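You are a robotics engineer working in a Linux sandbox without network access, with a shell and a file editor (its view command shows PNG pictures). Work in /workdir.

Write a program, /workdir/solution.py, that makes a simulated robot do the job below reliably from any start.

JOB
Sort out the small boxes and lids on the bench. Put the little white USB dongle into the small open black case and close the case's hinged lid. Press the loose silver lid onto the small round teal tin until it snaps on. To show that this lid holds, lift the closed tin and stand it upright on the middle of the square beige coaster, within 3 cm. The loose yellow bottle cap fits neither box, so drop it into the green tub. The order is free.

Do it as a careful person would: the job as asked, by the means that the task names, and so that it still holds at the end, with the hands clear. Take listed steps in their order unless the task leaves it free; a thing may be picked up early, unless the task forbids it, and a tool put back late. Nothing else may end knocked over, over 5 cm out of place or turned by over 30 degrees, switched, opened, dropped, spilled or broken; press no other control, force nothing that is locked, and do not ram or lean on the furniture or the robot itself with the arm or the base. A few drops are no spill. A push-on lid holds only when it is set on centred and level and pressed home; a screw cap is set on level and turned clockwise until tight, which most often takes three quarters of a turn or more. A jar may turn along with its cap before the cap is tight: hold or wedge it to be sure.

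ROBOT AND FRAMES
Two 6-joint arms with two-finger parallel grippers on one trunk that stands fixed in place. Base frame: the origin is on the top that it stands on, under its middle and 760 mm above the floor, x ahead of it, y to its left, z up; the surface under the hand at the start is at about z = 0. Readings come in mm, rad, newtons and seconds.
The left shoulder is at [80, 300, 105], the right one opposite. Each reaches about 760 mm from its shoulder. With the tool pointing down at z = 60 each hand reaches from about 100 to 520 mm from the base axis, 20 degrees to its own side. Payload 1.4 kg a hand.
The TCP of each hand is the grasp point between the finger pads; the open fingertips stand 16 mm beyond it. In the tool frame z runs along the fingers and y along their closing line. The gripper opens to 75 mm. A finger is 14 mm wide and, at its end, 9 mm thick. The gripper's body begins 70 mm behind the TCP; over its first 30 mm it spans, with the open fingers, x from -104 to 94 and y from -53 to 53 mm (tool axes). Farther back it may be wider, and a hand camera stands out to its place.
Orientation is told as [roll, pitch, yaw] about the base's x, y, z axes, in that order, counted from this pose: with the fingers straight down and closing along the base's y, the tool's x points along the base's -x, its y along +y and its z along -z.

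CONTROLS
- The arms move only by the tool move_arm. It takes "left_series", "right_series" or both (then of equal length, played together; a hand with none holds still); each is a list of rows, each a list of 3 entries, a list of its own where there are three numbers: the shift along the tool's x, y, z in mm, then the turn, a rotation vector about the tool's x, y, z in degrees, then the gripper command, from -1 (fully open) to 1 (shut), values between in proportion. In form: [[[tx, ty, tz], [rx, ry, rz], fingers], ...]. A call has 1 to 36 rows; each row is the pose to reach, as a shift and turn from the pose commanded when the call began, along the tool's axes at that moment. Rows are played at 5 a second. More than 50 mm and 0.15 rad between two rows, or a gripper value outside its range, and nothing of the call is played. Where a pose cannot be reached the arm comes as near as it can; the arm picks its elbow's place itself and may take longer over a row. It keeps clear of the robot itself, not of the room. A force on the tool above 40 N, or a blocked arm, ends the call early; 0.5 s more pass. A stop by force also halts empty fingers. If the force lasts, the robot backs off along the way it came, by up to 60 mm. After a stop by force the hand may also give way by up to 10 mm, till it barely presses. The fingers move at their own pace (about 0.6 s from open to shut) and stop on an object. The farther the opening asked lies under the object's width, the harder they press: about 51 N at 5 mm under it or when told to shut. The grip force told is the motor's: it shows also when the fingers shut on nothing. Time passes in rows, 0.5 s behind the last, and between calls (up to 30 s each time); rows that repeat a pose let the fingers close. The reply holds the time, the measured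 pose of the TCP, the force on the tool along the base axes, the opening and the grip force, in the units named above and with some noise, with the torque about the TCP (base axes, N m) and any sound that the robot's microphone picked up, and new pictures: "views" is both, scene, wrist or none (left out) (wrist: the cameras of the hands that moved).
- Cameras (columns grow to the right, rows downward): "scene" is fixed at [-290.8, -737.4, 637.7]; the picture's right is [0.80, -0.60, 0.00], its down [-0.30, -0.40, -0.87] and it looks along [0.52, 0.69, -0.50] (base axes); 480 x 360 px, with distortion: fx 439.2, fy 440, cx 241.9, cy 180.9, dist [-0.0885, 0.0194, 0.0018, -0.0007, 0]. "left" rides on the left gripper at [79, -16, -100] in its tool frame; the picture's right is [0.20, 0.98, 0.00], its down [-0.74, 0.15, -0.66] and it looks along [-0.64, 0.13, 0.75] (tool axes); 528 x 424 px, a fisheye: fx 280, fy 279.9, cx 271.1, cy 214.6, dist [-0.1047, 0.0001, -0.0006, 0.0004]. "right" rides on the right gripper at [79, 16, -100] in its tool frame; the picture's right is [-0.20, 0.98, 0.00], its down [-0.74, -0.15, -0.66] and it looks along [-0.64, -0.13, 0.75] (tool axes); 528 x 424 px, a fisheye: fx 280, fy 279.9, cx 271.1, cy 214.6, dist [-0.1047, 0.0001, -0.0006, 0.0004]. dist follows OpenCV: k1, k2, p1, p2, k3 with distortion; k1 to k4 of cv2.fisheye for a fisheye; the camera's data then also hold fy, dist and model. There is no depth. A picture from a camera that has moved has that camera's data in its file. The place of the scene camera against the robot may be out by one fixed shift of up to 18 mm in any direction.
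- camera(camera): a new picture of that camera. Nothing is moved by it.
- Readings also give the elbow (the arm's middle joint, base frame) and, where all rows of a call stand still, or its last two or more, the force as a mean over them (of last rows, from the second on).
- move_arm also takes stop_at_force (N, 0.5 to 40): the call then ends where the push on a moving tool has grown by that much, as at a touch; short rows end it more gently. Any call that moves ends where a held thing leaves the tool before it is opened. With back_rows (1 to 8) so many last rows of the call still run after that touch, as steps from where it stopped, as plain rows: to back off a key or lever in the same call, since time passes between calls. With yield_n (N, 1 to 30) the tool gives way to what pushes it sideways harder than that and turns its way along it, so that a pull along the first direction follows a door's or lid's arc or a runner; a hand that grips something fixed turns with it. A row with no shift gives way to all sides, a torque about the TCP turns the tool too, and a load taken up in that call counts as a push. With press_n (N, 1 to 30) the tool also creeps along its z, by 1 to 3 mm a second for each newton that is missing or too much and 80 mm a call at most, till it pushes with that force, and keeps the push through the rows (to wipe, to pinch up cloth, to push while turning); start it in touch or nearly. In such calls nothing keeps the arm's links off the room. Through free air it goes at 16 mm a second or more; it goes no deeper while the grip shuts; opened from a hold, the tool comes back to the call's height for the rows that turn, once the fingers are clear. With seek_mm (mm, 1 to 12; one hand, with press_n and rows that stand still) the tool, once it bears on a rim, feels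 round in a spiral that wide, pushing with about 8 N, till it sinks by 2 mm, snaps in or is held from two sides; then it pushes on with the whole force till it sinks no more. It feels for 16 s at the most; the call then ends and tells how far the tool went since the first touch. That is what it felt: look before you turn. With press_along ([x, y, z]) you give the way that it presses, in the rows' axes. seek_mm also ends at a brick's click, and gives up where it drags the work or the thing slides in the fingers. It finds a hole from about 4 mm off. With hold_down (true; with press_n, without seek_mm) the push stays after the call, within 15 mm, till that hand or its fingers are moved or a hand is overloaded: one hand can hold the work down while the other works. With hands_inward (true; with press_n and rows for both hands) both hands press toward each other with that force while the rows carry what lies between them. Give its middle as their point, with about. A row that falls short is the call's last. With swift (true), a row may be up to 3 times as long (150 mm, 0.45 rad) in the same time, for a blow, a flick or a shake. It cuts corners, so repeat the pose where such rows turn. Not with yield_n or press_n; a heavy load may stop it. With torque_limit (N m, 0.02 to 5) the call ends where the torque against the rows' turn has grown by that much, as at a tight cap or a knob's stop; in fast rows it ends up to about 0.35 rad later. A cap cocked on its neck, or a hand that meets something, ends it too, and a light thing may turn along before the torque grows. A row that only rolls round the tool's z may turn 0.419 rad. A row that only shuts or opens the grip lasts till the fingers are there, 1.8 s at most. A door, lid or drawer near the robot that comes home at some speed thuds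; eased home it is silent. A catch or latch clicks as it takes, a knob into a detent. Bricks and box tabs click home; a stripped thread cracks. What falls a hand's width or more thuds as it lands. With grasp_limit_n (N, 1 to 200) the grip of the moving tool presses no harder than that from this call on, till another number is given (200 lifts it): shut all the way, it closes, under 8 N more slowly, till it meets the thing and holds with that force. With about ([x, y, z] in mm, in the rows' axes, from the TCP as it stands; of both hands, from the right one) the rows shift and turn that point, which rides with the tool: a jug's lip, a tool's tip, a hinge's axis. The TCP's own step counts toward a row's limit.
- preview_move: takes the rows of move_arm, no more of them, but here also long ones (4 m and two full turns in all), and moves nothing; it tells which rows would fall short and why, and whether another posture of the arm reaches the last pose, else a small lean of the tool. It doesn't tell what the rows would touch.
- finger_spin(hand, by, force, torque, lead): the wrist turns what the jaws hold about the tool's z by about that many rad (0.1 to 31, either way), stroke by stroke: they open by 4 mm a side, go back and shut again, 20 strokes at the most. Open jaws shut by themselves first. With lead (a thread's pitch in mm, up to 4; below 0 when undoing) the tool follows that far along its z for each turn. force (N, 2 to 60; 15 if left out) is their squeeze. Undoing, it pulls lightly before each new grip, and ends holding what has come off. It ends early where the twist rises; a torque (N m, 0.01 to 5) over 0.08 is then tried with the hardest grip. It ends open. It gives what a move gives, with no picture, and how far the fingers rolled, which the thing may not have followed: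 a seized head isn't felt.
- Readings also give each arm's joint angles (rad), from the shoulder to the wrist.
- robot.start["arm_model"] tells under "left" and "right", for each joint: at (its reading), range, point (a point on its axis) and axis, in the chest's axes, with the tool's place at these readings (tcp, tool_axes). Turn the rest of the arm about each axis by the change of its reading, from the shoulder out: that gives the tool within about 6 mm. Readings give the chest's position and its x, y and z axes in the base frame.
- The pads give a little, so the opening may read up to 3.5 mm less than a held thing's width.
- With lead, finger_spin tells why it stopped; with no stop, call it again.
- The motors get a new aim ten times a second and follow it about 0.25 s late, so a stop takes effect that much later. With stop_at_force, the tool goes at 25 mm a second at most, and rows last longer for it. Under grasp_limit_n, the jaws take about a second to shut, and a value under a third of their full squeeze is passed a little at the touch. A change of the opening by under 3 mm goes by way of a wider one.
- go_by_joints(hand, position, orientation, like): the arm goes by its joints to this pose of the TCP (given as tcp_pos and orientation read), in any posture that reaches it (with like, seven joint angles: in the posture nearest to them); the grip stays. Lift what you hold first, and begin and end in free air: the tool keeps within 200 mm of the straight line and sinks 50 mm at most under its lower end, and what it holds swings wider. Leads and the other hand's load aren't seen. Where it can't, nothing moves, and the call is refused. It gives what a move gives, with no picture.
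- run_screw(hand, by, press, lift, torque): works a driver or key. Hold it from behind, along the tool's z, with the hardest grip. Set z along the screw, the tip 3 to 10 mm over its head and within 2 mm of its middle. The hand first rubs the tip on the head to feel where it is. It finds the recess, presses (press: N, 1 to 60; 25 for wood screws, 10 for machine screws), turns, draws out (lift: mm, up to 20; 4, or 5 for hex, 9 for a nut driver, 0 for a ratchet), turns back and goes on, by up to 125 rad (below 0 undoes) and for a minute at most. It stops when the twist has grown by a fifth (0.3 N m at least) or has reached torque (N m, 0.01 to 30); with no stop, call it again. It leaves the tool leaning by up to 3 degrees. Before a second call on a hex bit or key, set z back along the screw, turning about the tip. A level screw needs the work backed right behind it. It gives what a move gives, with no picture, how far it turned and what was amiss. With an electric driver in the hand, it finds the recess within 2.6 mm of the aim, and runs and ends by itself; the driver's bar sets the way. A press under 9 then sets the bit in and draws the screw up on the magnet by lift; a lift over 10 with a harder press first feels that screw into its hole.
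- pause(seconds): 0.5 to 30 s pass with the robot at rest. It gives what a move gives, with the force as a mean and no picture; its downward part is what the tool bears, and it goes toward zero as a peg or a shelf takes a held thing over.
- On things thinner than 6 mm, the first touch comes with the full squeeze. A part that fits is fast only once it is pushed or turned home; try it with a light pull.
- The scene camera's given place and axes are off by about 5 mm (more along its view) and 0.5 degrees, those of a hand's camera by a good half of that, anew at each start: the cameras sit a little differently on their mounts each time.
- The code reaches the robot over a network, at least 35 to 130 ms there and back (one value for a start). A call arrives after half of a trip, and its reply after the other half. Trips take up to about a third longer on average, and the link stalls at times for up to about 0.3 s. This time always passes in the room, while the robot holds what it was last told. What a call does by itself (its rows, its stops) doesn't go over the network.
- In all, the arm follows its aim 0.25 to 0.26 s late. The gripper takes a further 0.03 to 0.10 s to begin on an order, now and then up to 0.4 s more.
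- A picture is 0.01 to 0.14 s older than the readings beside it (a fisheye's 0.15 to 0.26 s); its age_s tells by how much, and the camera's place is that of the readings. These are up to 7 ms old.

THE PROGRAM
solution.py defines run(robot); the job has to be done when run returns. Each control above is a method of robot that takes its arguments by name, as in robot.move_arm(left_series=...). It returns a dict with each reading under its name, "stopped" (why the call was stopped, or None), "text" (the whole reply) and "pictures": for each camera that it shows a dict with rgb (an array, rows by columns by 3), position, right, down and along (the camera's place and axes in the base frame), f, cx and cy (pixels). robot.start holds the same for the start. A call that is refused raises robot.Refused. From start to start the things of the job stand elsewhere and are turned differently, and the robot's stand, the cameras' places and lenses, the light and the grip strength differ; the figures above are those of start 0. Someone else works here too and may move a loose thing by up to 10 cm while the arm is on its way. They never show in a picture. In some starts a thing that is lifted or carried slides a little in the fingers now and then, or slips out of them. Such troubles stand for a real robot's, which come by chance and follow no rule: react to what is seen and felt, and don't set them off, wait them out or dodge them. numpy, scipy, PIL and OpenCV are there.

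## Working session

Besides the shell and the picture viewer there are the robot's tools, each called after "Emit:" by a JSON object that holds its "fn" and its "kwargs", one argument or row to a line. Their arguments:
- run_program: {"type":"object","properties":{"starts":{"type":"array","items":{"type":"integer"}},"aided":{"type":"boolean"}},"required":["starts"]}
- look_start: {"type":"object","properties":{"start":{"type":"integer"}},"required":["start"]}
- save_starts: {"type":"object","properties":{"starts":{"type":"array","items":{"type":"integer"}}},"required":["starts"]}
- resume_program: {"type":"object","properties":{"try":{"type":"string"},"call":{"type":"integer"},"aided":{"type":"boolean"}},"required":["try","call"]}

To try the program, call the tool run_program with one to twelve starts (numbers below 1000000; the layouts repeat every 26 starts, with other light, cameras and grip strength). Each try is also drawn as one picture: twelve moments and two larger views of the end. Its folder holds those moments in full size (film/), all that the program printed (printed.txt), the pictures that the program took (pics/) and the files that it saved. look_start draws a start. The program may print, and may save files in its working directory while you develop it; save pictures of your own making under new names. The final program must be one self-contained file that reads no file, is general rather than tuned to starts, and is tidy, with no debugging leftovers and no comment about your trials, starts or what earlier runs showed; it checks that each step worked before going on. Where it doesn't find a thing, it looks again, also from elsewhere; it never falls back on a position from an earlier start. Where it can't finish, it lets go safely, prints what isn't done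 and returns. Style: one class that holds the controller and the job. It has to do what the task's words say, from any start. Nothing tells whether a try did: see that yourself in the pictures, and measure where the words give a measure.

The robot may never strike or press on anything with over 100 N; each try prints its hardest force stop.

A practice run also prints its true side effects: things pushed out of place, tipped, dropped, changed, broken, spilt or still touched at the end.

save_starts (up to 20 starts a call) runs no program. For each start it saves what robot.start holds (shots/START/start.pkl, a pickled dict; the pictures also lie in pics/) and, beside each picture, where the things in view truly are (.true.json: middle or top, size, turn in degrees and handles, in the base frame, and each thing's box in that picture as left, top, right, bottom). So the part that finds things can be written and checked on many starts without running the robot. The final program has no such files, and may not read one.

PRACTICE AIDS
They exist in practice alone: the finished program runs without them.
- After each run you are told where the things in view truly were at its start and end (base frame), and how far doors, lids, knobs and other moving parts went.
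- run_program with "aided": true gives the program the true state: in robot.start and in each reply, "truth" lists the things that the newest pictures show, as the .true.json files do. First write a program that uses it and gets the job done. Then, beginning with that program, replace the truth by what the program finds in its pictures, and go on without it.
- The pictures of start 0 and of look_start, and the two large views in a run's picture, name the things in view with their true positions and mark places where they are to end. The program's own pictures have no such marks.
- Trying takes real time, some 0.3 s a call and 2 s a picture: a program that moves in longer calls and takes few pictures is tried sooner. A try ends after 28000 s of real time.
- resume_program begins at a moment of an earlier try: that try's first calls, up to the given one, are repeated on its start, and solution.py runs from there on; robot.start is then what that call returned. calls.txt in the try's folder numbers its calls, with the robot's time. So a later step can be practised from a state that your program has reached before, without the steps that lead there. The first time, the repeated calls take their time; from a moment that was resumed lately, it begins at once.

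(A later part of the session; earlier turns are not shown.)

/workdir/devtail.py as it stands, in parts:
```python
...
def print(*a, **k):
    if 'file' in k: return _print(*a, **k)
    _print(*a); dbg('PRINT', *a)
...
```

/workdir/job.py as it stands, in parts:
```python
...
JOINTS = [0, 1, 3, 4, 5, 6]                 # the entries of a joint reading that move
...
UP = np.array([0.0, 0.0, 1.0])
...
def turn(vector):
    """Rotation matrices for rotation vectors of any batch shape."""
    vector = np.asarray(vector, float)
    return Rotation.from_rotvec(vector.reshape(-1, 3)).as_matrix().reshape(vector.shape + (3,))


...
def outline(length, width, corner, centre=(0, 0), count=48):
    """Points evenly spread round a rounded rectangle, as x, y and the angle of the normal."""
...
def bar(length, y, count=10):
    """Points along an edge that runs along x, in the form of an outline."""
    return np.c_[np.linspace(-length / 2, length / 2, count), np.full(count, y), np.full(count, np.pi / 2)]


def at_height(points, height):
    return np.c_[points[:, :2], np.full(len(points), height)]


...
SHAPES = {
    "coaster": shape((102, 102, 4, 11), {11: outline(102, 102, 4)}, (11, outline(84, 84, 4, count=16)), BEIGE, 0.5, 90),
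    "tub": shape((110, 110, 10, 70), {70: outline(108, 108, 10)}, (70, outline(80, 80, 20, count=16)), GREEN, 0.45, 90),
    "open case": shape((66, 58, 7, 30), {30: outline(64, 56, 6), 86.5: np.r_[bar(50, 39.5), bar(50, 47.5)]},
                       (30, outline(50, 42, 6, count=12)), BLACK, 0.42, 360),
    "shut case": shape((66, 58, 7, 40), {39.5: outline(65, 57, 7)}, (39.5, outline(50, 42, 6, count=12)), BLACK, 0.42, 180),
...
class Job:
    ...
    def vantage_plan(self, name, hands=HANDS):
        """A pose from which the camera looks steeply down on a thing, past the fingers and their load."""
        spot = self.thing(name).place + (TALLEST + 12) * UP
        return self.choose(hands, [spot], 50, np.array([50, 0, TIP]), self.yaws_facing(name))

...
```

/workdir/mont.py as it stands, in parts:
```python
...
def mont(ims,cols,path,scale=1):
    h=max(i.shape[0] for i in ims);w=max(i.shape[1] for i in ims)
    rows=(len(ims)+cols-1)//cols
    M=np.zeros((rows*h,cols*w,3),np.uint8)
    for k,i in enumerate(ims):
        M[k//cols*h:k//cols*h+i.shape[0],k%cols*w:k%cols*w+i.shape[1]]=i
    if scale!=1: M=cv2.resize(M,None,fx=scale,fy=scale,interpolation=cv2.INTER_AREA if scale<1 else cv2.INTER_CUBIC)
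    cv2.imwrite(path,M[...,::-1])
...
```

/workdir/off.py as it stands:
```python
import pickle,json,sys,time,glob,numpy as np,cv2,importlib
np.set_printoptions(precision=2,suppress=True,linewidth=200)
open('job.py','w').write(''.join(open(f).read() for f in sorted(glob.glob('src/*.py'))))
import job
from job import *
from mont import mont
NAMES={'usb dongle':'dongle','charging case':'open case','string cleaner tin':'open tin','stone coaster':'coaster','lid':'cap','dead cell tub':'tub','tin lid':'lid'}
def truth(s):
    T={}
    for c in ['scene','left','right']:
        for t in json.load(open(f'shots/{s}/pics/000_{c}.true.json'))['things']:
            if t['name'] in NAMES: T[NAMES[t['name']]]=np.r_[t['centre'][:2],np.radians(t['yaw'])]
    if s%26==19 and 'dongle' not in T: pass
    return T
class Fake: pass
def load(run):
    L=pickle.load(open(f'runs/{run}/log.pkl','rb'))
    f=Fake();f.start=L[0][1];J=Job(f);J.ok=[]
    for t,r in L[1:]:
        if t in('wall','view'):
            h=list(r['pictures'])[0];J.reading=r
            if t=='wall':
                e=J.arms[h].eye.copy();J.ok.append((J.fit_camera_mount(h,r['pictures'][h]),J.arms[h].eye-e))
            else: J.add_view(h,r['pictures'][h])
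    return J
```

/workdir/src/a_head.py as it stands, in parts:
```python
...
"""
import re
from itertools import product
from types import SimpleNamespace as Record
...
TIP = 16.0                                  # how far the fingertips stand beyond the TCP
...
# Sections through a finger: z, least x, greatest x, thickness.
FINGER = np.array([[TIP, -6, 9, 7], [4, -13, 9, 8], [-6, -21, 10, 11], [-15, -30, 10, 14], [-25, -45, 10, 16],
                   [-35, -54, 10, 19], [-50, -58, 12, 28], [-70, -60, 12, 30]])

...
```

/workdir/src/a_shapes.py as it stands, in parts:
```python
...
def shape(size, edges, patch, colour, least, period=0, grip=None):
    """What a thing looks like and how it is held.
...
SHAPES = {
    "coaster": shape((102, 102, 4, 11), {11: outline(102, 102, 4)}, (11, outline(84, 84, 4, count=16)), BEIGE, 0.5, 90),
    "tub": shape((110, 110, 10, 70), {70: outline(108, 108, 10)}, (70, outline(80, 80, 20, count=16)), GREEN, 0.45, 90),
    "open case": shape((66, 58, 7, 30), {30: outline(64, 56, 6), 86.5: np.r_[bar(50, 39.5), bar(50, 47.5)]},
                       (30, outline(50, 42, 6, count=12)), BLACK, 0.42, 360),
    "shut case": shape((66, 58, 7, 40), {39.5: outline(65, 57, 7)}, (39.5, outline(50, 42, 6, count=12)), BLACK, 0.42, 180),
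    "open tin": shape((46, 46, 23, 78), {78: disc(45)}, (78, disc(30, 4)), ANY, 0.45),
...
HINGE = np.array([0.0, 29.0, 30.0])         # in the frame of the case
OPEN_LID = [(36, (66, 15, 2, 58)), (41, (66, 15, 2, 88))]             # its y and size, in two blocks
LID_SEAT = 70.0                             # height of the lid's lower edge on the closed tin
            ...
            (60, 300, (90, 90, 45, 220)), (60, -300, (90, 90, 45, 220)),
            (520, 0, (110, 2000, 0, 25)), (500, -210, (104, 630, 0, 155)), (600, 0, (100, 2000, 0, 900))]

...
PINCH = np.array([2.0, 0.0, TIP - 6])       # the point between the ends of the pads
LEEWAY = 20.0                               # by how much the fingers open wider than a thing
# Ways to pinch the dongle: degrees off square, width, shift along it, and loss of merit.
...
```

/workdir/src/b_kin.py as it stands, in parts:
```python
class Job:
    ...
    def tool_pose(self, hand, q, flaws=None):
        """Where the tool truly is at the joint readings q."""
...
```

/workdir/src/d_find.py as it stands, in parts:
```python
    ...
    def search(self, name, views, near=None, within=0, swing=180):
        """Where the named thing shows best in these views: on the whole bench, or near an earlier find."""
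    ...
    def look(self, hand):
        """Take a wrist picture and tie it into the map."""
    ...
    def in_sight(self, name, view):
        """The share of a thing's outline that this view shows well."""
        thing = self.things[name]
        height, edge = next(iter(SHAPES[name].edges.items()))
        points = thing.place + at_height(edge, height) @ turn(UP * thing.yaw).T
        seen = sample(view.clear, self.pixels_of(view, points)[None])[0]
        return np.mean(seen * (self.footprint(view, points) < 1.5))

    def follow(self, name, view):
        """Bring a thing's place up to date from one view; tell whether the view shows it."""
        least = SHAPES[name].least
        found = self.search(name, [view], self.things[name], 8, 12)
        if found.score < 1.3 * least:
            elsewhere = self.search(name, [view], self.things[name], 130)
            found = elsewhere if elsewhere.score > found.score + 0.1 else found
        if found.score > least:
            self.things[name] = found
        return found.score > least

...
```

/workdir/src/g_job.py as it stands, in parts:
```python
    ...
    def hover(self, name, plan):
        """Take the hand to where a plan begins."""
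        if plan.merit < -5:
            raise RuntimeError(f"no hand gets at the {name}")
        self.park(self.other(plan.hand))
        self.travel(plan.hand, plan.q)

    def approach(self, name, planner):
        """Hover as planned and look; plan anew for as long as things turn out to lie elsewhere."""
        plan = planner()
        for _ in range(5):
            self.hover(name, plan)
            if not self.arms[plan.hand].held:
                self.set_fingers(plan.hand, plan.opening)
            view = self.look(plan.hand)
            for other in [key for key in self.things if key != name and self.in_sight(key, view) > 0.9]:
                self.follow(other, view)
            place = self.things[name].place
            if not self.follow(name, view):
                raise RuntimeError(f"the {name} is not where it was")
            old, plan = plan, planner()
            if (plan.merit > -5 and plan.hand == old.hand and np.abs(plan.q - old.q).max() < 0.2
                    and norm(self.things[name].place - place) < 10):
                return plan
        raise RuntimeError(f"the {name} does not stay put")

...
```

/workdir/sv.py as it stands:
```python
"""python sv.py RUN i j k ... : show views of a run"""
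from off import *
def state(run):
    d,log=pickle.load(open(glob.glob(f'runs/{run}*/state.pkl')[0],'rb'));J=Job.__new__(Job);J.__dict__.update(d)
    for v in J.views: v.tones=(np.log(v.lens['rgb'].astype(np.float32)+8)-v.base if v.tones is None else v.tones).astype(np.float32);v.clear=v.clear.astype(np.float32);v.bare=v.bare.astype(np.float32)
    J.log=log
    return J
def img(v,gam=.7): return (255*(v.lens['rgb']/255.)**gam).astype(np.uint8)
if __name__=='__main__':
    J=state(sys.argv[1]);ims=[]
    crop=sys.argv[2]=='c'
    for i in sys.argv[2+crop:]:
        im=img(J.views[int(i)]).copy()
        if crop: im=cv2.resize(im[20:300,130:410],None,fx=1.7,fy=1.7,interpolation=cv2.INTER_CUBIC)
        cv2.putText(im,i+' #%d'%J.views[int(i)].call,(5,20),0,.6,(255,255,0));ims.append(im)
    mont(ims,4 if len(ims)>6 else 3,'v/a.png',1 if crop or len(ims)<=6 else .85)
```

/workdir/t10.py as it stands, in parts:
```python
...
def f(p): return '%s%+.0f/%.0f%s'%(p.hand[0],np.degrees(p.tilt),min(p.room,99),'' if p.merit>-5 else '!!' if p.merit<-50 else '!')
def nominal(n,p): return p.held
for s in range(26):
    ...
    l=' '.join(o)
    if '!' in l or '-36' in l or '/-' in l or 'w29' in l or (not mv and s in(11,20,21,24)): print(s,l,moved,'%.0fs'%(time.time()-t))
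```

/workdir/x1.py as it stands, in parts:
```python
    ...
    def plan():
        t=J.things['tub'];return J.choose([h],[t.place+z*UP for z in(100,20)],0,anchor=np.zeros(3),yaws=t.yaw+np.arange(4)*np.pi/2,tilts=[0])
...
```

```bash
cd /workdir && for x in 72:62 75:40 76:40 80:42; do s=${x%:*}; grep -A7 "approach \(cap\|dongle\)" runs/029_start$s/debug.txt | grep -B3 -A3 -m1 'F \[[^]]* [12][0-9]\.' | cut -c1-150; done; cat > t19.py <<'E'
from sv import *
for run,call,obs in(('029_start72',64,'open case'),('029_start75',43,'tub'),('029_start76',43,'tub'),('029_start80',45,'tub')):
    J=state(run);v=[v for v in J.views if v.call<=call][-1];nx=[w for w in J.views if w.call>call][0]
    h=v.hand;r=J.log[call-1][2];q=np.array(r[h+'_joint angles'])[JOINTS];p,R=J.tool_pose(h,q);t=v.things[obs];sz=SHAPES[obs].size
    if obs=='tub': P=at_height(outline(*sz[:3],count=40),sz[3])
    else: P=np.r_[at_height(bar(60,39,5),88),at_height(bar(60,48,5),87),at_height(outline(*sz[:3],count=16),30)]
    W=t.place+P@turn(UP*t.yaw).T;L=(W-p)@R;k=np.argsort(np.hypot(L[:,0]+20,L[:,1]))[:9]
    print(run,h,'gap',r[h+'_finger_gap'],'tcp',p.round(),'F tool',(np.array(r[h+'_wrist_force'])@R).round(),'M',(np.array(r[h+'_ft_torque'])@R*1000).round(),'\n',L[np.sort(k)].round().astype(int).tolist())
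E
python t19.py
```

```text
 47 t155 r look<approach n2 {'views': 'wrist'} tcp [ 371.5 -395.   122.3] z [0.5 0.3] F [-2.5  1.4 -0.7] gap 29.9  
--
      * approach dongle: left yaw -4 tilt 0 merit 0.77 room 2.1 end [287.2 106.7   6.5] 27.9s
 64 t210 l move<pick_up n7  tcp [287.8 106.5  41.6] z [-0.2 -0.1] F [ 3.  -2.1 22.4] gap 33.7  
 65 t212 l move<settle n6  tcp [289.5 106.4  16.7] z [-0.2 -0. ] F [ 2.8 -3.8 15.3] gap 33.7  
 66 t214 l set_fingers<pick_up n6  tcp [285.1 109.8  16.4] z [-0.9  0.8] F [ 2.1 -1.7 14.3] gap 12.7  
 67 t216 l move<pick_up n7  tcp [290.  106.8  37.9] z [-0.1 -0. ] F [-1.  -0.3 -1.4] gap 12.7  
      * approach cap: right yaw -30 tilt 0 merit 2.33 room 7.6 end [ 244.1 -260.7    7.5] 15.8s
 42 t132 r move<pick_up n6  tcp [ 246.1 -262.1   38.9] z [-0.4  0. ] F [ 1.3 -0.6  0.5] gap 52.1  
 43 t134 r move<settle n6  tcp [ 247.1 -270.2   22.6] z [ 0.7 -3.3] F [-1.7  6.7 27.2] gap 51.5  
 44 t135 r move<settle n5  tcp [ 246.5 -264.4   17.1] z [ 0.3 -1.8] F [-1.6  2.3 12.1] gap 52.2  
 45 t137 r move<settle n4  tcp [ 246.7 -264.2   16.7] z [ 0.3 -1.7] F [-3.4  0.8 13.6] gap 52.2  
 46 t138 r move<settle n4  tcp [ 246.8 -264.1   16.9] z [ 0.3 -1.4] F [-3.2  1.1 12.3] gap 51.9  
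      * approach cap: right yaw -60 tilt 0 merit 2.41 room 8.6 end [ 239.5 -258.8    7.5] 24.7s
 42 t129 r move<pick_up n6  tcp [ 240.7 -260.7   39.8] z [-0.2  0. ] F [-0.1 -0.6  1.8] gap 51.9  
 43 t131 r move<settle n6  tcp [ 238.3 -263.1   19. ] z [-0.4 -1. ] F [-0.9  2.1 14.4] gap 51.8  
 44 t132 r move<settle n4  tcp [ 238.8 -263.9   18.1] z [-0.5 -1.5] F [-0.3  4.4 16.9] gap 51.8  
 45 t134 r move<settle n4  tcp [ 239.2 -264.3   17.1] z [-0.2 -1.9] F [-1.   1.8 16.9] gap 52.3  
 46 t135 r move<settle n4  tcp [ 239.8 -264.6   17.1] z [-0.1 -1.7] F [-2.2  1.2 16.2] gap 52.3  
      * approach cap: right yaw -30 tilt 0 merit 2.67 room 16.6 end [ 227.9 -306.2    7.5] 17.6s
 44 t137 r move<pick_up n6  tcp [ 230.2 -306.4   39.3] z [-0.1  0.1] F [-0.6 -0.4  1. ] gap 51.8  
 45 t138 r move<settle n6  tcp [ 233.3 -306.8   19.2] z [ 1.3 -0.1] F [-2.6 -0.3 12.5] gap 51.7  
 46 t140 r move<settle n4  tcp [ 233.2 -306.5   18.8] z [ 1.1 -0. ] F [-5.3  0.4 15. ] gap 51.7  
 47 t141 r move<settle n4  tcp [ 233.5 -307.1   18. ] z [1.3 0.1] F [-5.8  1.1 16.4] gap 51.7  
 48 t142 r move<settle n4  tcp [ 233.  -307.3   18.1] z [1.2 0.1] F [-3.9  0.3 15.6] gap 51.7  
029_start72 left gap 33.7 tcp [288. 106.  42.] F tool [ -3.  -2. -22.] M [-516. -193.   79.] 
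 [[-35, 70, 11], [-25, 81, 11], [36, 58, 12], [25, 48, 12], [14, 38, 12], [3, 29, 12], [-9, 36, 12], [-19, 47, 12], [-29, 58, 11]]
029_start75 right gap 51.5 tcp [ 247. -270.   23.] F tool [  4.   4. -28.] M [ 1304. -2334.   -60.] 
 [[-97, 10, -44], [-93, 0, -44], [-88, -9, -43], [-84, -19, -43], [-79, -29, -43], [-75, -38, -43], [-71, -48, -42], [-66, -57, -42], [-63, -67, -42]]
029_start76 right gap 51.8 tcp [ 238. -264.   19.] F tool [  2.   0. -14.] M [  543. -1281.   -37.] 
 [[-94, 17, -50], [-85, 11, -51], [-76, 5, -51], [-68, -1, -50], [-68, -11, -50], [-74, -20, -50], [-80, -29, -50], [-85, -38, -50], [-91, -47, -50]]
029_start80 right gap 51.7 tcp [ 234. -307.   19.] F tool [  2.  -1. -13.] M [ -448. -1104.    66.] 
 [[-90, 42, -49], [-85, 33, -49], [-80, 23, -49], [-75, 14, -49], [-70, 5, -49], [-67, -5, -50], [-72, -14, -50], [-81, -19, -50], [-91, -24, -49]]
```

```bash
cd /workdir && cat > t19.py <<'E'
from sv import *
for run,call,obs in(('016_start56',76,'open case'),('016_start57',75,'open case'),('014_start53',73,'open case'),('016_start62',54,'tub')):
    J=state(run);v=[v for v in J.views if v.call<=call][-1];nx=[w for w in J.views if w.call>call][0]
    h=v.hand;r=J.log[call-1][2];q=np.array(r[h+'_joint angles'])[JOINTS];p,R=J.tool_pose(h,q);t=v.things[obs];sz=SHAPES[obs].size
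    P=at_height(outline(sz[0]-6,sz[1]-6,sz[2]-3,count=24),sz[3])
    W=t.place+P@turn(UP*t.yaw).T;L=(W-p)@R;k=np.argsort(np.hypot(L[:,0]+40,L[:,1]))[:6]
    print(run,h,'gap',r[h+'_finger_gap'],'tcp',p.round(),'F tool',(np.array(r[h+'_wrist_force'])@R).round(),'M',(np.array(r[h+'_ft_torque'])@R*1000).round(),'\n',L[np.sort(k)].round().astype(int).tolist())
E
python t19.py; grep -B12 -m1 PRINT runs/029_start79/debug.txt | cut -c1-160;  grep -B7 -m1 PRINT runs/029_start73/debug.txt | cut -c1-220; grep -B8 PRINT runs/029_start83/debug.txt | cut -c1-220
```

```text
016_start56 left gap 21.3 tcp [298. 227.  33.] F tool [ -1.  -2. -11.] M [-110. -340.   10.] 
 [[-21, -19, 3], [-21, -10, 3], [-21, -1, 3], [-20, 8, 3], [-20, 17, 3], [-20, 26, 3]]
016_start57 left gap 21.7 tcp [349. 201.  33.] F tool [-0. -1. -5.] M [-15. -26.  10.] 
 [[-20, -22, 3], [-20, -13, 3], [-20, -4, 3], [-20, 5, 3], [-20, 14, 3], [-20, 23, 3]]
014_start53 left gap 12.4 tcp [351. 135.  33.] F tool [-3.  2. -9.] M [  72. -229.   -0.] 
 [[-20, -24, 3], [-28, -20, 3], [-27, -11, 3], [-25, -2, 3], [-23, 7, 3], [-21, 16, 3]]
016_start62 right gap 30.0 tcp [ 397. -492.   74.] F tool [ -1.  -2. -15.] M [ -659. -1168.    97.] 
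 [[-57, -39, 17], [-54, -22, 17], [-51, -6, 16], [-48, 11, 16], [-45, 27, 15], [-41, 44, 15]]
      * shows_inside dongle False 0.0s
 60 t176 l travel<hover n12  tcp [217.9  16.7  70.8] z [11.9 -0.5] F [-0.6 -0.1  1.7] gap 49.7  
 61 t178 l set_fingers<approach n6  tcp [217.6  17.2  70.3] z [11.9 -0.4] F [-0.3 -0.6  0.7] gap 34.3  
 62 t179 l look<approach n2 {'views': 'wrist'} tcp [217.6  17.2  70.3] z [11.9 -0.4] F [-0.3 -0.4  0.5] gap 34.3  
      * look view 19 matches 147 play [0.09, 0.06, 0.03, 0.02, -0.05, -0.05] 5.3s
      * search dongle 1v (8, 12) -> [215.3  17.9   0. ] yaw 0 score 0.90 0.0s
      * approach dongle: left yaw -0 tilt -12 merit 2.41 room 49.3 end [215.3  17.9   8. ] 22.0s
 63 t185 l move<pick_up n7  tcp [215.4  18.7  33.6] z [11.7 -0.1] F [0.4 0.2 0.9] gap 34.3  
 64 t186 l move<settle n5  tcp [214.4  19.3  15.9] z [11.6  0. ] F [-0.1  0.6  0.8] gap 34.3  
 65 t188 l move<settle n4  tcp [215.3  18.1  17.4] z [12.1 -0.1] F [-0.2  1.7 -0.8] gap 34.3  
 66 t190 l set_fingers<pick_up n6  tcp [215.9  17.6  17.3] z [12.  -0.1] F [-1.4  3.1 -0.5] gap 0.0  
 67 t192 l set_fingers<pick_up n6  tcp [215.9  17.6  17.3] z [12.  -0.1] F [ 0.3  0.1 -0.8] gap 33.9  
PRINT Setback: the fingers missed the dongle
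      * approach cap: right yaw 15 tilt 0 merit 2.90 room 31.9 end [ 253.7 -255.4    7.5] 17.0s
 42 t131 r move<pick_up n6  tcp [ 255.1 -255.5   38.6] z [-0.1  0. ] F [0.4 0.5 1.4] gap 52.3  
 43 t132 r move<settle n6  tcp [ 255.4 -254.4   16.9] z [-0.2 -0. ] F [-0.5 -1.   0.7] gap 52.3  
 44 t134 r set_fingers<pick_up n6  tcp [ 254.7 -255.1   16.3] z [-0.4 -0.1] F [-0.2  0.1  1.1] gap 30.3  
 45 t136 r move<pick_up n7  tcp [ 255.8 -254.2   44.6] z [ 0.3 -0. ] F [ 2.  -0.6  0.2] gap 30.3  
      * pick_up cap foot [ 1.  -0.  16.3] tilt 0.0 gap 30.3 30.6s
 46 t139 r travel<hover n12  tcp [ 307.3 -343.5  110.5] z [ 0.2 -0.2] F [ 3.3 -1.4  0.1] gap 0.0 stopped in row 9 (right hand): the held thing left the tool; the commanded  {'stopped in row 9 (right hand)': 'the held thi
PRINT Setback: the cap slipped out of the fingers
      * approach open case: left yaw 62 tilt 0 merit 2.66 room 19.0 end [344.9 201.6 105. ] 18.6s
      * shows_inside dongle False 0.0s
 60 t202 l travel<hover n22  tcp [131.4  89.1  70. ] z [0.1 0.3] F [1.  0.5 0.1] gap 49.9  
 61 t204 l set_fingers<approach n6  tcp [131.5  89.1  70. ] z [0.1 0.3] F [ 0.2 -0.6  1.2] gap 34.1  
 62 t205 l look<approach n2 {'views': 'wrist'} tcp [131.5  89.1  70. ] z [0.1 0.3] F [0.5 1.2 1.4] gap 34.1  
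      * look view 19 matches 137 play [-0.0, 0.03, 0.03, 0.03, -0.01, 0.02] 5.9s
      * search dongle 1v (8, 12) -> [122.2  88.7   0. ] yaw 109 score 0.04 0.1s
      * search dongle 1v (130,) -> [170.5  14.8   0. ] yaw 125 score 0.50 0.6s
PRINT Setback: the dongle is not where it was
--
      * search dongle 1v (8, 12) -> [169.6  15.8   0. ] yaw 127 score 0.92 0.0s
      * approach dongle: left yaw -53 tilt 0 merit 2.78 room 48.8 end [169.6  15.8   6.5] 19.9s
148 t453 l move<pick_up n7  tcp [170.2  13.4  33.2] z [0.  0.2] F [0.8 0.8 1. ] gap 34.1  
149 t455 l move<settle n6  tcp [170.9  13.2  16.7] z [0.1 0.1] F [-0.8  0.4  0.9] gap 34.1  
150 t457 l set_fingers<pick_up n6  tcp [170.8  13.8  16.2] z [-0.   0.3] F [-1.   2.4  0.6] gap 13.1  
151 t459 l move<pick_up n7  tcp [170.6  13.5  41.7] z [0.  0.3] F [ 1.2 -0.4 -2. ] gap 13.1  
      * pick_up dongle foot [ 2.2  0.  16.2] tilt 0.0 gap 13.1 30.6s
152 t462 l travel<hover n21  tcp [309.3 114.6  95.4] z [-0.  -0.3] F [ 1.3 -0.7  1.4] gap 0.1 stopped in row 13 (left hand): the held thing left the tool; the commanded  {'stopped in row 13 (left hand)': 'the held thing 
PRINT Setback: the dongle slipped out of the fingers
```

```bash
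cd /workdir && grep -B8 -m1 PRINT runs/029_start77/debug.txt | cut -c1-200; grep 'search dongle 14' runs/029_start79/debug.txt; python - <<'E'
from sv import *
J=state('029_start77');i=[i for i,v in enumerate(J.views) if 'open case' in v.things and 'dongle' not in v.things][2];print(i,J.views[i].call)
mont([img(J.views[k]) for k in(i-1,i)],2,'v/a.png',1)
E
```

```text
      * approach open case: left yaw 109 tilt 0 merit 2.59 room 19.0 end [409.1 345.4 105. ] 13.1s
      * shows_inside dongle True 0.0s
 82 t240 l travel<hover n21  tcp [471.  368.1 118.7] z [33.4  2.5] F [0.5 1.1 1.6] gap 49.5  
 83 t242 l set_fingers<approach n6  tcp [471.5 368.4 118.1] z [33.4  2.5] F [-3.  -0.9 -0.9] gap 0.0  
 84 t243 l look<approach n2 {'views': 'wrist'} tcp [471.5 368.4 118.1] z [33.4  2.5] F [-2.1 -0.7 -1. ] gap 0.0  
      * look view 22 matches 0 play [0.0, 0.0, 0.0, 0.0, 0.0, 0.0] 3.8s
      * search open case 1v (8, 12) -> [405.2 344.8   0. ] yaw -72 score 0.31 0.1s
      * search open case 1v (130,) -> [482.7 382.7   0. ] yaw -246 score 0.45 0.6s
PRINT Setback: no hand gets at the open case
      * search dongle 14v () -> [215.4  18.    0. ] yaw -1 score 0.74 10.1s
      * search dongle 14v () -> [195.1 109.9   0. ] yaw 11 score 0.79 2.9s
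22 84
```

View /workdir/v/a.png

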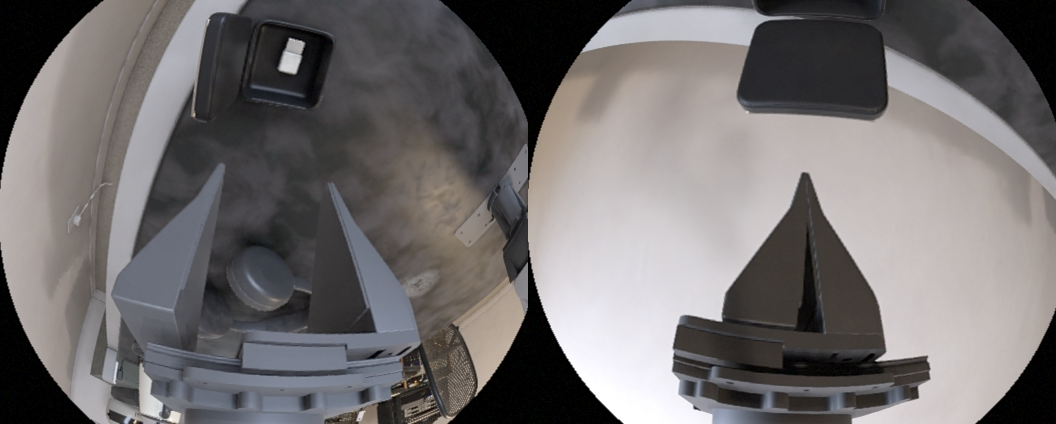

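```bash
cd /workdir && python - <<'E'
def sub(f,a,b,n=1):
    s=open(f).read();assert s.count(a)>=1,(f,a);open(f,'w').write(s.replace(a,b))
f='src/a_head.py'
sub(f,'''FINGER = np.array([[TIP, -6, 9, 7], [4, -13, 9, 8], [-6, -21, 10, 11], [-15, -30, 10, 14], [-25, -45, 10, 16],
                   [-35, -54, 10, 19], [-50, -58, 12, 28], [-70, -60, 12, 30]])''',
'''FINGER = np.array([[TIP, -7, 9, 9], [9, -15, 9, 9], [2, -23, 9, 9], [-6, -32, 10, 11], [-15, -42, 10, 14],
                   [-24, -52, 10, 16], [-33, -62, 10, 19], [-42, -72, 11, 23], [-51, -83, 12, 28],
                   [-60, -93, 12, 29], [-70, -104, 12, 30]])''')
f='src/a_shapes.py'
sub(f,'(500, -210, (104, 630, 0, 155))','(500, -210, (100, 630, 0, 135))')
sub(f,'shape((110, 110, 10, 70)','shape((110, 110, 0, 70)')
sub(f,'shape((66, 58, 7, 30)','shape((66, 58, 0, 30)')
sub(f,'shape((66, 58, 7, 40)','shape((66, 58, 0, 40)')
sub(f,'shape((102, 102, 4, 11)','shape((102, 102, 0, 11)')
sub(f,'[(36, (66, 15, 2, 58)), (41, (66, 15, 2, 88))]','[(36, (66, 15, 0, 58)), (41, (66, 15, 0, 88))]')
sub(f,'LEEWAY = 20.0','LEEWAY = 15.0')
f='src/d_find.py'
sub(f,'found = elsewhere if elsewhere.score > found.score + 0.1 else found','found = elsewhere if elsewhere.score > max(found.score, least) + 0.1 else found')
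f='src/g_job.py'
sub(f,'if not self.follow(name, view):','if self.in_sight(name, view) > 0.6 and not self.follow(name, view):')
sub(f,'''        view = self.look(plan.hand)
        still_open''','''        plan = self.vantage_plan("open case")
        self.hover("case", plan)
        view = self.look(plan.hand)
        still_open''')
sub('t10.py'," or (not mv and s in(11,20,21,24))"," or re.search(r'/[0-5][ w]',l)")
sub('t10.py',"def nominal","import re\ndef nominal")
E
./build.sh dev; time python t10.py 0 0
```

```text
0 cap r+0/25 r+0/21w32 r+0/25 r+0/23 z60 dongle l+0/17 l+0/40w14 l+0/17 l+0/5 z34 close l+0/11 lid r+0/26 r+0/37 r+0/32 tin r+0/32 r+0/51 r+0/33  12s
5 cap r+0/28 r+0/27w32 r+0/28 r+0/18 z60 dongle l+0/19 l+0/21w14 l+0/19 l+0/4 z20 close l+0/60 lid r+0/18 r+0/37 r+0/79 tin l+0/76 l+0/19 r+12/27  13s
6 cap r+0/30 r+0/18w32 r+0/30 r+0/16 z60 dongle l+0/17 l-12/31w14 l+0/17 l-12/5 z34 close l+0/41 lid r+0/18 r+0/37 r+0/64 tin l+0/41 l+0/26 l+0/33  13s
9 cap r+0/28 r+0/13w32 r+0/28 r+0/17 z60 dongle l+0/19 l+0/38w14 l+0/19 l+0/5 z26 close l+0/43 lid r+0/34 r+0/37 r+0/84 tin r+12/61 r+12/33 r+12/27  11s
10 cap r+0/35 r+0/48w32 r+0/35 r+0/12 z60 dongle l+0/19 l+0/35w14 l+0/19 l+0/4 z20 close l+0/47 lid r+0/38 r+0/37 r+0/55 tin r+0/77 r+0/52 r+0/33  12s
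12 cap r+0/35 r+0/20w32 r+0/35 r+0/23 z60 dongle l+0/17 l+0/20w14 l+0/17 l+0/4 z20 close l+0/24 lid r+0/27 r+0/37 r+0/24 tin r+0/39 r+0/21 r+0/33  12s
13 cap r+0/24 r+0/49w32 r+0/24 r+0/20 z60 dongle l+0/19 l+0/8w14 l+0/19 l+0/4 z20 close l+0/39 lid r+0/22 r+0/37 r+0/24 tin r+0/24 r+0/22 l+0/31  13s
14 cap r+0/35 r+0/37w32 r+0/35 r+0/19 z60 dongle l+0/19 l+0/27w14 l+0/19 l+0/4 z20 close l+0/42 lid r+0/38 r+0/37 r+0/41 tin l+0/50 l+0/28 l+0/33  13s
16 cap r+0/35 r+0/18w32 r+0/35 r+0/21 z60 dongle l+0/17 l+0/14w14 l+0/17 l+0/4 z20 close l+12/17 lid r+0/38 r+0/37 r+0/71 tin l+0/88 l+0/60 l+0/33  15s
18 cap r+0/35 r+0/49w32 r+0/35 r+0/20 z60 dongle l+0/17 l+0/35w14 l+0/17 l+0/5 z34 close l+0/65 lid r+0/38 r+0/37 r+0/32 tin l+0/30 l+0/29 l+0/33  14s
19 missing {'dongle'}
20 cap r+0/25 r+12/25w32 r+0/25 r+12/9 z60 dongle l+0/19 l+0/1w14 l+0/19 l+0/4 z20 close l+0/62 lid r+0/18 r+0/37 r+0/43 tin r+0/66 r+0/22 l+0/33  14s
22 cap r+0/35 r+0/18w32 r+0/35 r+0/19 z60 dongle l+0/17 l+0/23w14 l+0/17 l+0/4 z20 close l+0/36 lid r+0/31 r+0/37 r+0/42 tin r+0/65 r+0/42 l+0/33  13s
23 cap r+0/35 r+12/14w32 r+0/35 r+12/9 z60 dongle l+0/17 l+0/41w14 l+0/17 l+0/4 z20 close l+0/31 lid r+0/29 r+0/37 r+0/47 tin r+0/69 r+0/45 r+0/33  10s
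24 cap r+0/33 r+0/4w32 r+0/33 r+0/22 z60 dongle l+0/19 l+12/12w14 l+0/19 l+12/6 z26 close l+0/27 lid r+0/15 r+0/37 r+0/67 tin r+0/72 r+0/44 l+0/33  12s
25 cap r+0/35 r+0/22w32 r+0/35 r+0/22 z60 dongle l+0/19 l+0/47w14 l+0/19 l+0/5 z34 close l+0/18 lid l+0/24 l+0/37 l+0/63 tin l+0/86 l+0/11 l+0/33  16s
real	5m25.402s
user	5m21.836s
sys	0m3.596s
```

```bash
cd /workdir && sed -i "s/ or '-36' in l or '\/-' in l or 'w29' in l or re.search(r'\/\[0-5\]\[ w\]',l)/ or '\/-' in l/" t10.py && tail -1 t10.py && (nice python t10.py 1 95 > t10_1.txt; nice python t10.py 2 95 > t10_2.txt; nice python t10.py 3 95 > t10_3.txt; nice python t10.py 4 95 > t10_4.txt) > /dev/null 2>&1 &
sleep 1; echo started
```

```text
    if '!' in l or '/-' in l: print(s,l,moved,'%.0fs'%(time.time()-t))
started
```

Emit:
{"fn": "run_program", "kwargs": {
  "starts": [103,84,85,86,87,88,89,98,101,102]
}}

```text
start 103: the program ran to its end; ended at 417 s after 135 calls; force stops 0; side effects: none; picture: runs/030_start103/film.png
truly, at the start (base frame, mm): usb dongle middle [337.0, 226.0, 4.0], turned 157.0 degrees; charging case middle [404.0, 359.0, 15.0], turned -70.0 degrees; charging case lid middle [441.0, 372.0, 58.0], turned to 100.0 degrees (shut 0.0, open 100.0); string cleaner tin middle [164.0, 97.0, 39.0], turned 154.0 degrees; stone coaster middle [390.0, 78.0, 6.0], turned 27.0 degrees; lid middle [250.0, -110.0, 7.0], turned 0.0 degrees; dead cell tub middle [275.0, -255.0, 35.0], turned -116.0 degrees; tin lid middle [350.0, -30.0, 6.0], turned 0.0 degrees; headphones middle [270.0, 630.0, 37.0], turned 80.0 degrees
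truly, at the end (base frame, mm): charging case middle [408.0, 360.0, 15.0], turned -70.0 degrees; charging case lid middle [408.0, 360.0, 36.0], turned to -0.0 degrees (shut 0.0, open 100.0); string cleaner tin middle [388.0, 78.0, 50.0], turned 83.0 degrees; stone coaster middle [390.0, 78.0, 6.0], turned 27.0 degrees; lid middle [272.0, -262.0, 11.0], turned 50.0 degrees; dead cell tub middle [275.0, -255.0, 35.0], turned -116.0 degrees; headphones middle [270.0, 630.0, 37.0], turned 80.0 degrees; tin lid middle [388.0, 78.0, 87.0], turned -151.0 degrees; marker pen middle [50.0, 730.0, 9.0], turned 70.0 degrees; pen pot middle [380.0, 790.0, 49.0], turned 0.0 degrees
truly, parts that move: charging case lid turns from 0 (shut) to 100 (open) degrees: 100 at the start, -0 to 100 on the way, -0 at the end

start 84: the program ran to its end; ended at 423 s after 142 calls; force stops 0; side effects: none; picture: runs/030_start84/film.png
truly, at the start (base frame, mm): charging case middle [237.0, 219.0, 15.0], turned -102.0 degrees; charging case lid middle [276.0, 211.0, 58.0], turned to 100.0 degrees (shut 0.0, open 100.0); string cleaner tin middle [143.0, -90.0, 39.0], turned -3.0 degrees; stone coaster middle [344.0, 72.0, 6.0], turned -10.0 degrees; lid middle [250.0, -210.0, 7.0], turned 0.0 degrees; dead cell tub middle [355.0, -261.0, 35.0], turned -61.0 degrees; tin lid middle [350.0, -130.0, 6.0], turned 0.0 degrees; headphones middle [270.0, 530.0, 37.0], turned 80.0 degrees; pen pot middle [380.0, 690.0, 49.0], turned 0.0 degrees
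truly, at the end (base frame, mm): charging case middle [237.0, 219.0, 15.0], turned -102.0 degrees; charging case lid middle [237.0, 219.0, 36.0], turned to -0.0 degrees (shut 0.0, open 100.0); string cleaner tin middle [346.0, 72.0, 50.0], turned 16.0 degrees; stone coaster middle [344.0, 72.0, 6.0], turned -10.0 degrees; lid middle [358.0, -264.0, 11.0], turned -180.0 degrees; dead cell tub middle [355.0, -261.0, 35.0], turned -61.0 degrees; headphones middle [270.0, 530.0, 37.0], turned 80.0 degrees; tin lid middle [346.0, 72.0, 87.0], turned 16.0 degrees; pen pot middle [380.0, 690.0, 49.0], turned 0.0 degrees; marker pen middle [50.0, 630.0, 9.0], turned 70.0 degrees
truly, parts that move: charging case lid turns from 0 (shut) to 100 (open) degrees: 100 at the start, -0 to 100 on the way, -0 at the end

start 85: the program ran to its end; ended at 423 s after 138 calls; force stops 0; side effects: none; picture: runs/030_start85/film.png
truly, at the start (base frame, mm): usb dongle middle [217.0, 69.0, 4.0], turned 158.0 degrees; charging case middle [394.0, 141.0, 15.0], turned 179.0 degrees; charging case lid middle [393.0, 102.0, 58.0], turned to 100.0 degrees (shut 0.0, open 100.0); string cleaner tin middle [185.0, -106.0, 39.0], turned -132.0 degrees; stone coaster middle [383.0, -82.0, 6.0], turned 136.0 degrees; lid middle [250.0, -310.0, 7.0], turned 0.0 degrees; dead cell tub middle [238.0, -428.0, 35.0], turned 133.0 degrees; tin lid middle [350.0, -230.0, 6.0], turned 0.0 degrees; headphones middle [270.0, 430.0, 37.0], turned 80.0 degrees; pen pot middle [380.0, 590.0, 49.0], turned 0.0 degrees; marker pen middle [50.0, 530.0, 9.0], turned 70.0 degrees
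truly, at the end (base frame, mm): charging case middle [394.0, 141.0, 15.0], turned 179.0 degrees; charging case lid middle [394.0, 141.0, 36.0], turned to -0.0 degrees (shut 0.0, open 100.0); string cleaner tin middle [381.0, -83.0, 50.0], turned -55.0 degrees; stone coaster middle [383.0, -82.0, 6.0], turned 136.0 degrees; lid middle [240.0, -429.0, 11.0], turned -90.0 degrees; dead cell tub middle [238.0, -428.0, 35.0], turned 133.0 degrees; headphones middle [270.0, 430.0, 37.0], turned 80.0 degrees; marker pen middle [50.0, 530.0, 9.0], turned 70.0 degrees; tin lid middle [381.0, -83.0, 87.0], turned 45.0 degrees
truly, parts that move: charging case lid turns from 0 (shut) to 100 (open) degrees: 100 at the start, -0 to 100 on the way, -0 at the end

start 86: the program ran to its end; ended at 520 s after 173 calls; force stops 0; side effects: none; picture: runs/030_start86/film.png
truly, at the start (base frame, mm): usb dongle middle [172.0, 227.0, 4.0], turned 21.0 degrees; charging case middle [386.0, 268.0, 15.0], turned -139.0 degrees; charging case lid middle [412.0, 238.0, 58.0], turned to 100.0 degrees (shut 0.0, open 100.0); string cleaner tin middle [142.0, 13.0, 39.0], turned -127.0 degrees; stone coaster middle [281.0, 147.0, 6.0], turned 79.0 degrees; lid middle [250.0, -110.0, 7.0], turned 0.0 degrees; dead cell tub middle [321.0, -301.0, 35.0], turned 151.0 degrees; tin lid middle [350.0, -30.0, 6.0], turned 0.0 degrees; headphones middle [270.0, 630.0, 37.0], turned 80.0 degrees
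truly, at the end (base frame, mm): charging case middle [386.0, 268.0, 15.0], turned -139.0 degrees; charging case lid middle [386.0, 268.0, 36.0], turned to -0.0 degrees (shut 0.0, open 100.0); string cleaner tin middle [280.0, 147.0, 50.0], turned -83.0 degrees; stone coaster middle [281.0, 147.0, 6.0], turned 79.0 degrees; lid middle [318.0, -282.0, 11.0], turned 15.0 degrees; dead cell tub middle [321.0, -301.0, 35.0], turned 151.0 degrees; tin lid middle [280.0, 147.0, 87.0], turned 30.0 degrees; headphones middle [270.0, 630.0, 37.0], turned 80.0 degrees; marker pen middle [50.0, 730.0, 9.0], turned 70.0 degrees; pen pot middle [380.0, 790.0, 49.0], turned 0.0 degrees
truly, parts that move: charging case lid turns from 0 (shut) to 100 (open) degrees: 100 at the start, -0 to 100 on the way, -0 at the end
Setback: the open tin was not found

start 87: the program ran to its end; ended at 418 s after 136 calls; force stops 0; side effects: none; picture: runs/030_start87/film.png
truly, at the start (base frame, mm): usb dongle middle [235.0, 54.0, 4.0], turned -112.0 degrees; charging case middle [367.0, 300.0, 15.0], turned -157.0 degrees; charging case lid middle [382.0, 264.0, 58.0], turned to 100.0 degrees (shut 0.0, open 100.0); string cleaner tin middle [233.0, -123.0, 39.0], turned -151.0 degrees; stone coaster middle [389.0, -6.0, 6.0], turned -90.0 degrees; lid middle [250.0, -210.0, 7.0], turned 0.0 degrees; dead cell tub middle [318.0, -324.0, 35.0], turned 26.0 degrees; tin lid middle [350.0, -130.0, 6.0], turned 0.0 degrees; headphones middle [270.0, 530.0, 37.0], turned 80.0 degrees; pen pot middle [380.0, 690.0, 49.0], turned 0.0 degrees
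truly, at the end (base frame, mm): charging case middle [367.0, 300.0, 15.0], turned -157.0 degrees; charging case lid middle [367.0, 300.0, 36.0], turned to -0.0 degrees (shut 0.0, open 100.0); string cleaner tin middle [387.0, -6.0, 50.0], turned -33.0 degrees; stone coaster middle [389.0, -6.0, 6.0], turned -90.0 degrees; lid middle [363.0, -372.0, 11.0], turned 57.0 degrees; dead cell tub middle [362.0, -368.0, 35.0], turned 25.0 degrees; headphones middle [270.0, 530.0, 37.0], turned 80.0 degrees; tin lid middle [387.0, -6.0, 87.0], turned 75.0 degrees
truly, parts that move: charging case lid turns from 0 (shut) to 100 (open) degrees: 100 at the start, -0 to 100 on the way, -0 at the end

start 88: the program ran to its end; ended at 399 s after 132 calls; force stops 0; side effects: none; picture: runs/030_start88/film.png
truly, at the start (base frame, mm): usb dongle middle [222.0, 64.0, 4.0], turned -42.0 degrees; charging case middle [310.0, 182.0, 15.0], turned 106.0 degrees; charging case lid middle [272.0, 171.0, 58.0], turned to 100.0 degrees (shut 0.0, open 100.0); string cleaner tin middle [189.0, -125.0, 39.0], turned 150.0 degrees; stone coaster middle [327.0, -63.0, 6.0], turned -100.0 degrees; lid middle [250.0, -310.0, 7.0], turned 0.0 degrees; dead cell tub middle [390.0, -499.0, 35.0], turned -94.0 degrees; tin lid middle [350.0, -230.0, 6.0], turned 0.0 degrees; headphones middle [270.0, 430.0, 37.0], turned 80.0 degrees; pen pot middle [380.0, 590.0, 49.0], turned 0.0 degrees; marker pen middle [50.0, 530.0, 9.0], turned 70.0 degrees
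truly, at the end (base frame, mm): charging case middle [310.0, 182.0, 15.0], turned 106.0 degrees; charging case lid middle [310.0, 182.0, 36.0], turned to -0.0 degrees (shut 0.0, open 100.0); string cleaner tin middle [326.0, -64.0, 50.0], turned 48.0 degrees; stone coaster middle [327.0, -63.0, 6.0], turned -100.0 degrees; lid middle [415.0, -530.0, 11.0], turned -147.0 degrees; dead cell tub middle [390.0, -499.0, 35.0], turned -94.0 degrees; headphones middle [270.0, 430.0, 37.0], turned 80.0 degrees; pen pot middle [380.0, 590.0, 49.0], turned 0.0 degrees; marker pen middle [50.0, 530.0, 9.0], turned 70.0 degrees; tin lid middle [326.0, -64.0, 87.0], turned -150.0 degrees; tumbler middle [150.0, 750.0, 46.0], turned 0.0 degrees
truly, parts that move: charging case lid turns from 0 (shut) to 100 (open) degrees: 100 at the start, -0 to 100 on the way, -0 at the end

start 89: the program ran to its end; ended at 797 s after 232 calls; force stops 0; side effects: none; picture: runs/030_start89/film.png
truly, at the start (base frame, mm): usb dongle middle [118.0, -33.0, 4.0], turned 17.0 degrees; charging case middle [359.0, 103.0, 15.0], turned -170.0 degrees; charging case lid middle [366.0, 64.0, 58.0], turned to 100.0 degrees (shut 0.0, open 100.0); string cleaner tin middle [169.0, -204.0, 39.0], turned 23.0 degrees; stone coaster middle [336.0, -88.0, 6.0], turned -71.0 degrees; lid middle [250.0, -310.0, 7.0], turned 0.0 degrees; dead cell tub middle [365.0, -486.0, 35.0], turned -84.0 degrees; tin lid middle [350.0, -230.0, 6.0], turned 0.0 degrees; headphones middle [270.0, 430.0, 37.0], turned 80.0 degrees; pen pot middle [380.0, 590.0, 49.0], turned 0.0 degrees; marker pen middle [50.0, 530.0, 9.0], turned 70.0 degrees
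truly, at the end (base frame, mm): charging case middle [359.0, 103.0, 15.0], turned -170.0 degrees; charging case lid middle [359.0, 103.0, 36.0], turned to -0.0 degrees (shut 0.0, open 100.0); string cleaner tin middle [335.0, -90.0, 50.0], turned 91.0 degrees; stone coaster middle [336.0, -88.0, 6.0], turned -71.0 degrees; lid middle [365.0, -491.0, 11.0], turned -116.0 degrees; dead cell tub middle [365.0, -486.0, 35.0], turned -84.0 degrees; headphones middle [270.0, 430.0, 37.0], turned 80.0 degrees; tin lid middle [335.0, -90.0, 87.0], turned -31.0 degrees; marker pen middle [50.0, 530.0, 9.0], turned 70.0 degrees
truly, parts that move: charging case lid turns from 0 (shut) to 100 (open) degrees: 100 at the start, -0 to 100 on the way, -0 at the end
Setback: the cap slipped out of the fingers
Setback: the dongle does not stay put

start 98: the program ran to its end; ended at 559 s after 180 calls; force stops 0; side effects: none; picture: runs/030_start98/film.png
truly, at the start (base frame, mm): usb dongle middle [284.0, 113.0, 4.0], turned -4.0 degrees; charging case middle [280.0, 180.0, 15.0], turned -47.0 degrees; charging case lid middle [309.0, 207.0, 58.0], turned to 100.0 degrees (shut 0.0, open 100.0); string cleaner tin middle [209.0, -163.0, 39.0], turned 26.0 degrees; stone coaster middle [347.0, 3.0, 6.0], turned 81.0 degrees; lid middle [250.0, -310.0, 7.0], turned 0.0 degrees; dead cell tub middle [398.0, -347.0, 35.0], turned -11.0 degrees; tin lid middle [350.0, -230.0, 6.0], turned 0.0 degrees; headphones middle [270.0, 430.0, 37.0], turned 80.0 degrees; pen pot middle [380.0, 590.0, 49.0], turned 0.0 degrees; marker pen middle [50.0, 530.0, 9.0], turned 70.0 degrees
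truly, at the end (base frame, mm): charging case middle [280.0, 184.0, 15.0], turned -46.0 degrees; charging case lid middle [280.0, 184.0, 36.0], turned to -0.0 degrees (shut 0.0, open 100.0); string cleaner tin middle [345.0, 3.0, 50.0], turned 147.0 degrees; stone coaster middle [347.0, 3.0, 6.0], turned 81.0 degrees; lid middle [394.0, -349.0, 11.0], turned -180.0 degrees; dead cell tub middle [398.0, -347.0, 35.0], turned -11.0 degrees; headphones middle [270.0, 430.0, 37.0], turned 80.0 degrees; pen pot middle [380.0, 590.0, 49.0], turned 0.0 degrees; marker pen middle [50.0, 530.0, 9.0], turned 70.0 degrees; tin lid middle [345.0, 3.0, 87.0], turned 75.0 degrees; tumbler middle [150.0, 750.0, 46.0], turned 0.0 degrees
truly, parts that move: charging case lid turns from 0 (shut) to 100 (open) degrees: 100 at the start, -0 to 100 on the way, -0 at the end
Setback: the fingers missed the dongle

start 101: the program ran to its end; ended at 403 s after 133 calls; force stops 0; side effects: none; picture: runs/030_start101/film.png
truly, at the start (base frame, mm): usb dongle middle [180.0, 42.0, 4.0], turned 35.0 degrees; charging case middle [415.0, 247.0, 15.0], turned 49.0 degrees; charging case lid middle [385.0, 273.0, 58.0], turned to 100.0 degrees (shut 0.0, open 100.0); string cleaner tin middle [237.0, -194.0, 39.0], turned 106.0 degrees; stone coaster middle [292.0, -52.0, 6.0], turned -6.0 degrees; lid middle [250.0, -260.0, 7.0], turned 0.0 degrees; dead cell tub middle [345.0, -371.0, 35.0], turned -54.0 degrees; tin lid middle [350.0, -180.0, 6.0], turned 0.0 degrees; headphones middle [270.0, 480.0, 37.0], turned 80.0 degrees; pen pot middle [380.0, 640.0, 49.0], turned 0.0 degrees
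truly, at the end (base frame, mm): charging case middle [415.0, 247.0, 15.0], turned 49.0 degrees; charging case lid middle [415.0, 247.0, 36.0], turned to -0.0 degrees (shut 0.0, open 100.0); string cleaner tin middle [292.0, -54.0, 50.0], turned 121.0 degrees; stone coaster middle [292.0, -52.0, 6.0], turned -6.0 degrees; lid middle [347.0, -371.0, 11.0], turned 60.0 degrees; dead cell tub middle [345.0, -371.0, 35.0], turned -54.0 degrees; headphones middle [270.0, 480.0, 37.0], turned 80.0 degrees; pen pot middle [380.0, 640.0, 49.0], turned 0.0 degrees; tin lid middle [292.0, -54.0, 87.0], turned -45.0 degrees; marker pen middle [50.0, 580.0, 9.0], turned 70.0 degrees
truly, parts that move: charging case lid turns from 0 (shut) to 100 (open) degrees: 100 at the start, -0 to 100 on the way, -0 at the end

start 102: the program ran to its end; ended at 387 s after 131 calls; force stops 0; side effects: none; picture: runs/030_start102/film.png
truly, at the start (base frame, mm): usb dongle middle [236.0, 116.0, 4.0], turned 156.0 degrees; charging case middle [189.0, 192.0, 15.0], turned 152.0 degrees; charging case lid middle [171.0, 157.0, 58.0], turned to 100.0 degrees (shut 0.0, open 100.0); string cleaner tin middle [256.0, -186.0, 39.0], turned -74.0 degrees; stone coaster middle [294.0, 6.0, 6.0], turned -157.0 degrees; lid middle [250.0, -260.0, 7.0], turned 0.0 degrees; dead cell tub middle [302.0, -391.0, 35.0], turned -116.0 degrees; tin lid middle [350.0, -180.0, 6.0], turned 0.0 degrees; headphones middle [270.0, 480.0, 37.0], turned 80.0 degrees; pen pot middle [380.0, 640.0, 49.0], turned 0.0 degrees
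truly, at the end (base frame, mm): charging case middle [189.0, 192.0, 15.0], turned 152.0 degrees; charging case lid middle [189.0, 192.0, 36.0], turned to -0.0 degrees (shut 0.0, open 100.0); string cleaner tin middle [293.0, 4.0, 50.0], turned -140.0 degrees; stone coaster middle [294.0, 6.0, 6.0], turned -157.0 degrees; lid middle [301.0, -393.0, 11.0], turned -30.0 degrees; dead cell tub middle [302.0, -391.0, 35.0], turned -116.0 degrees; headphones middle [270.0, 480.0, 37.0], turned 80.0 degrees; tin lid middle [293.0, 4.0, 87.0], turned -105.0 degrees
truly, parts that move: charging case lid turns from 0 (shut) to 100 (open) degrees: 100 at the start, -0 to 100 on the way, -0 at the end
```

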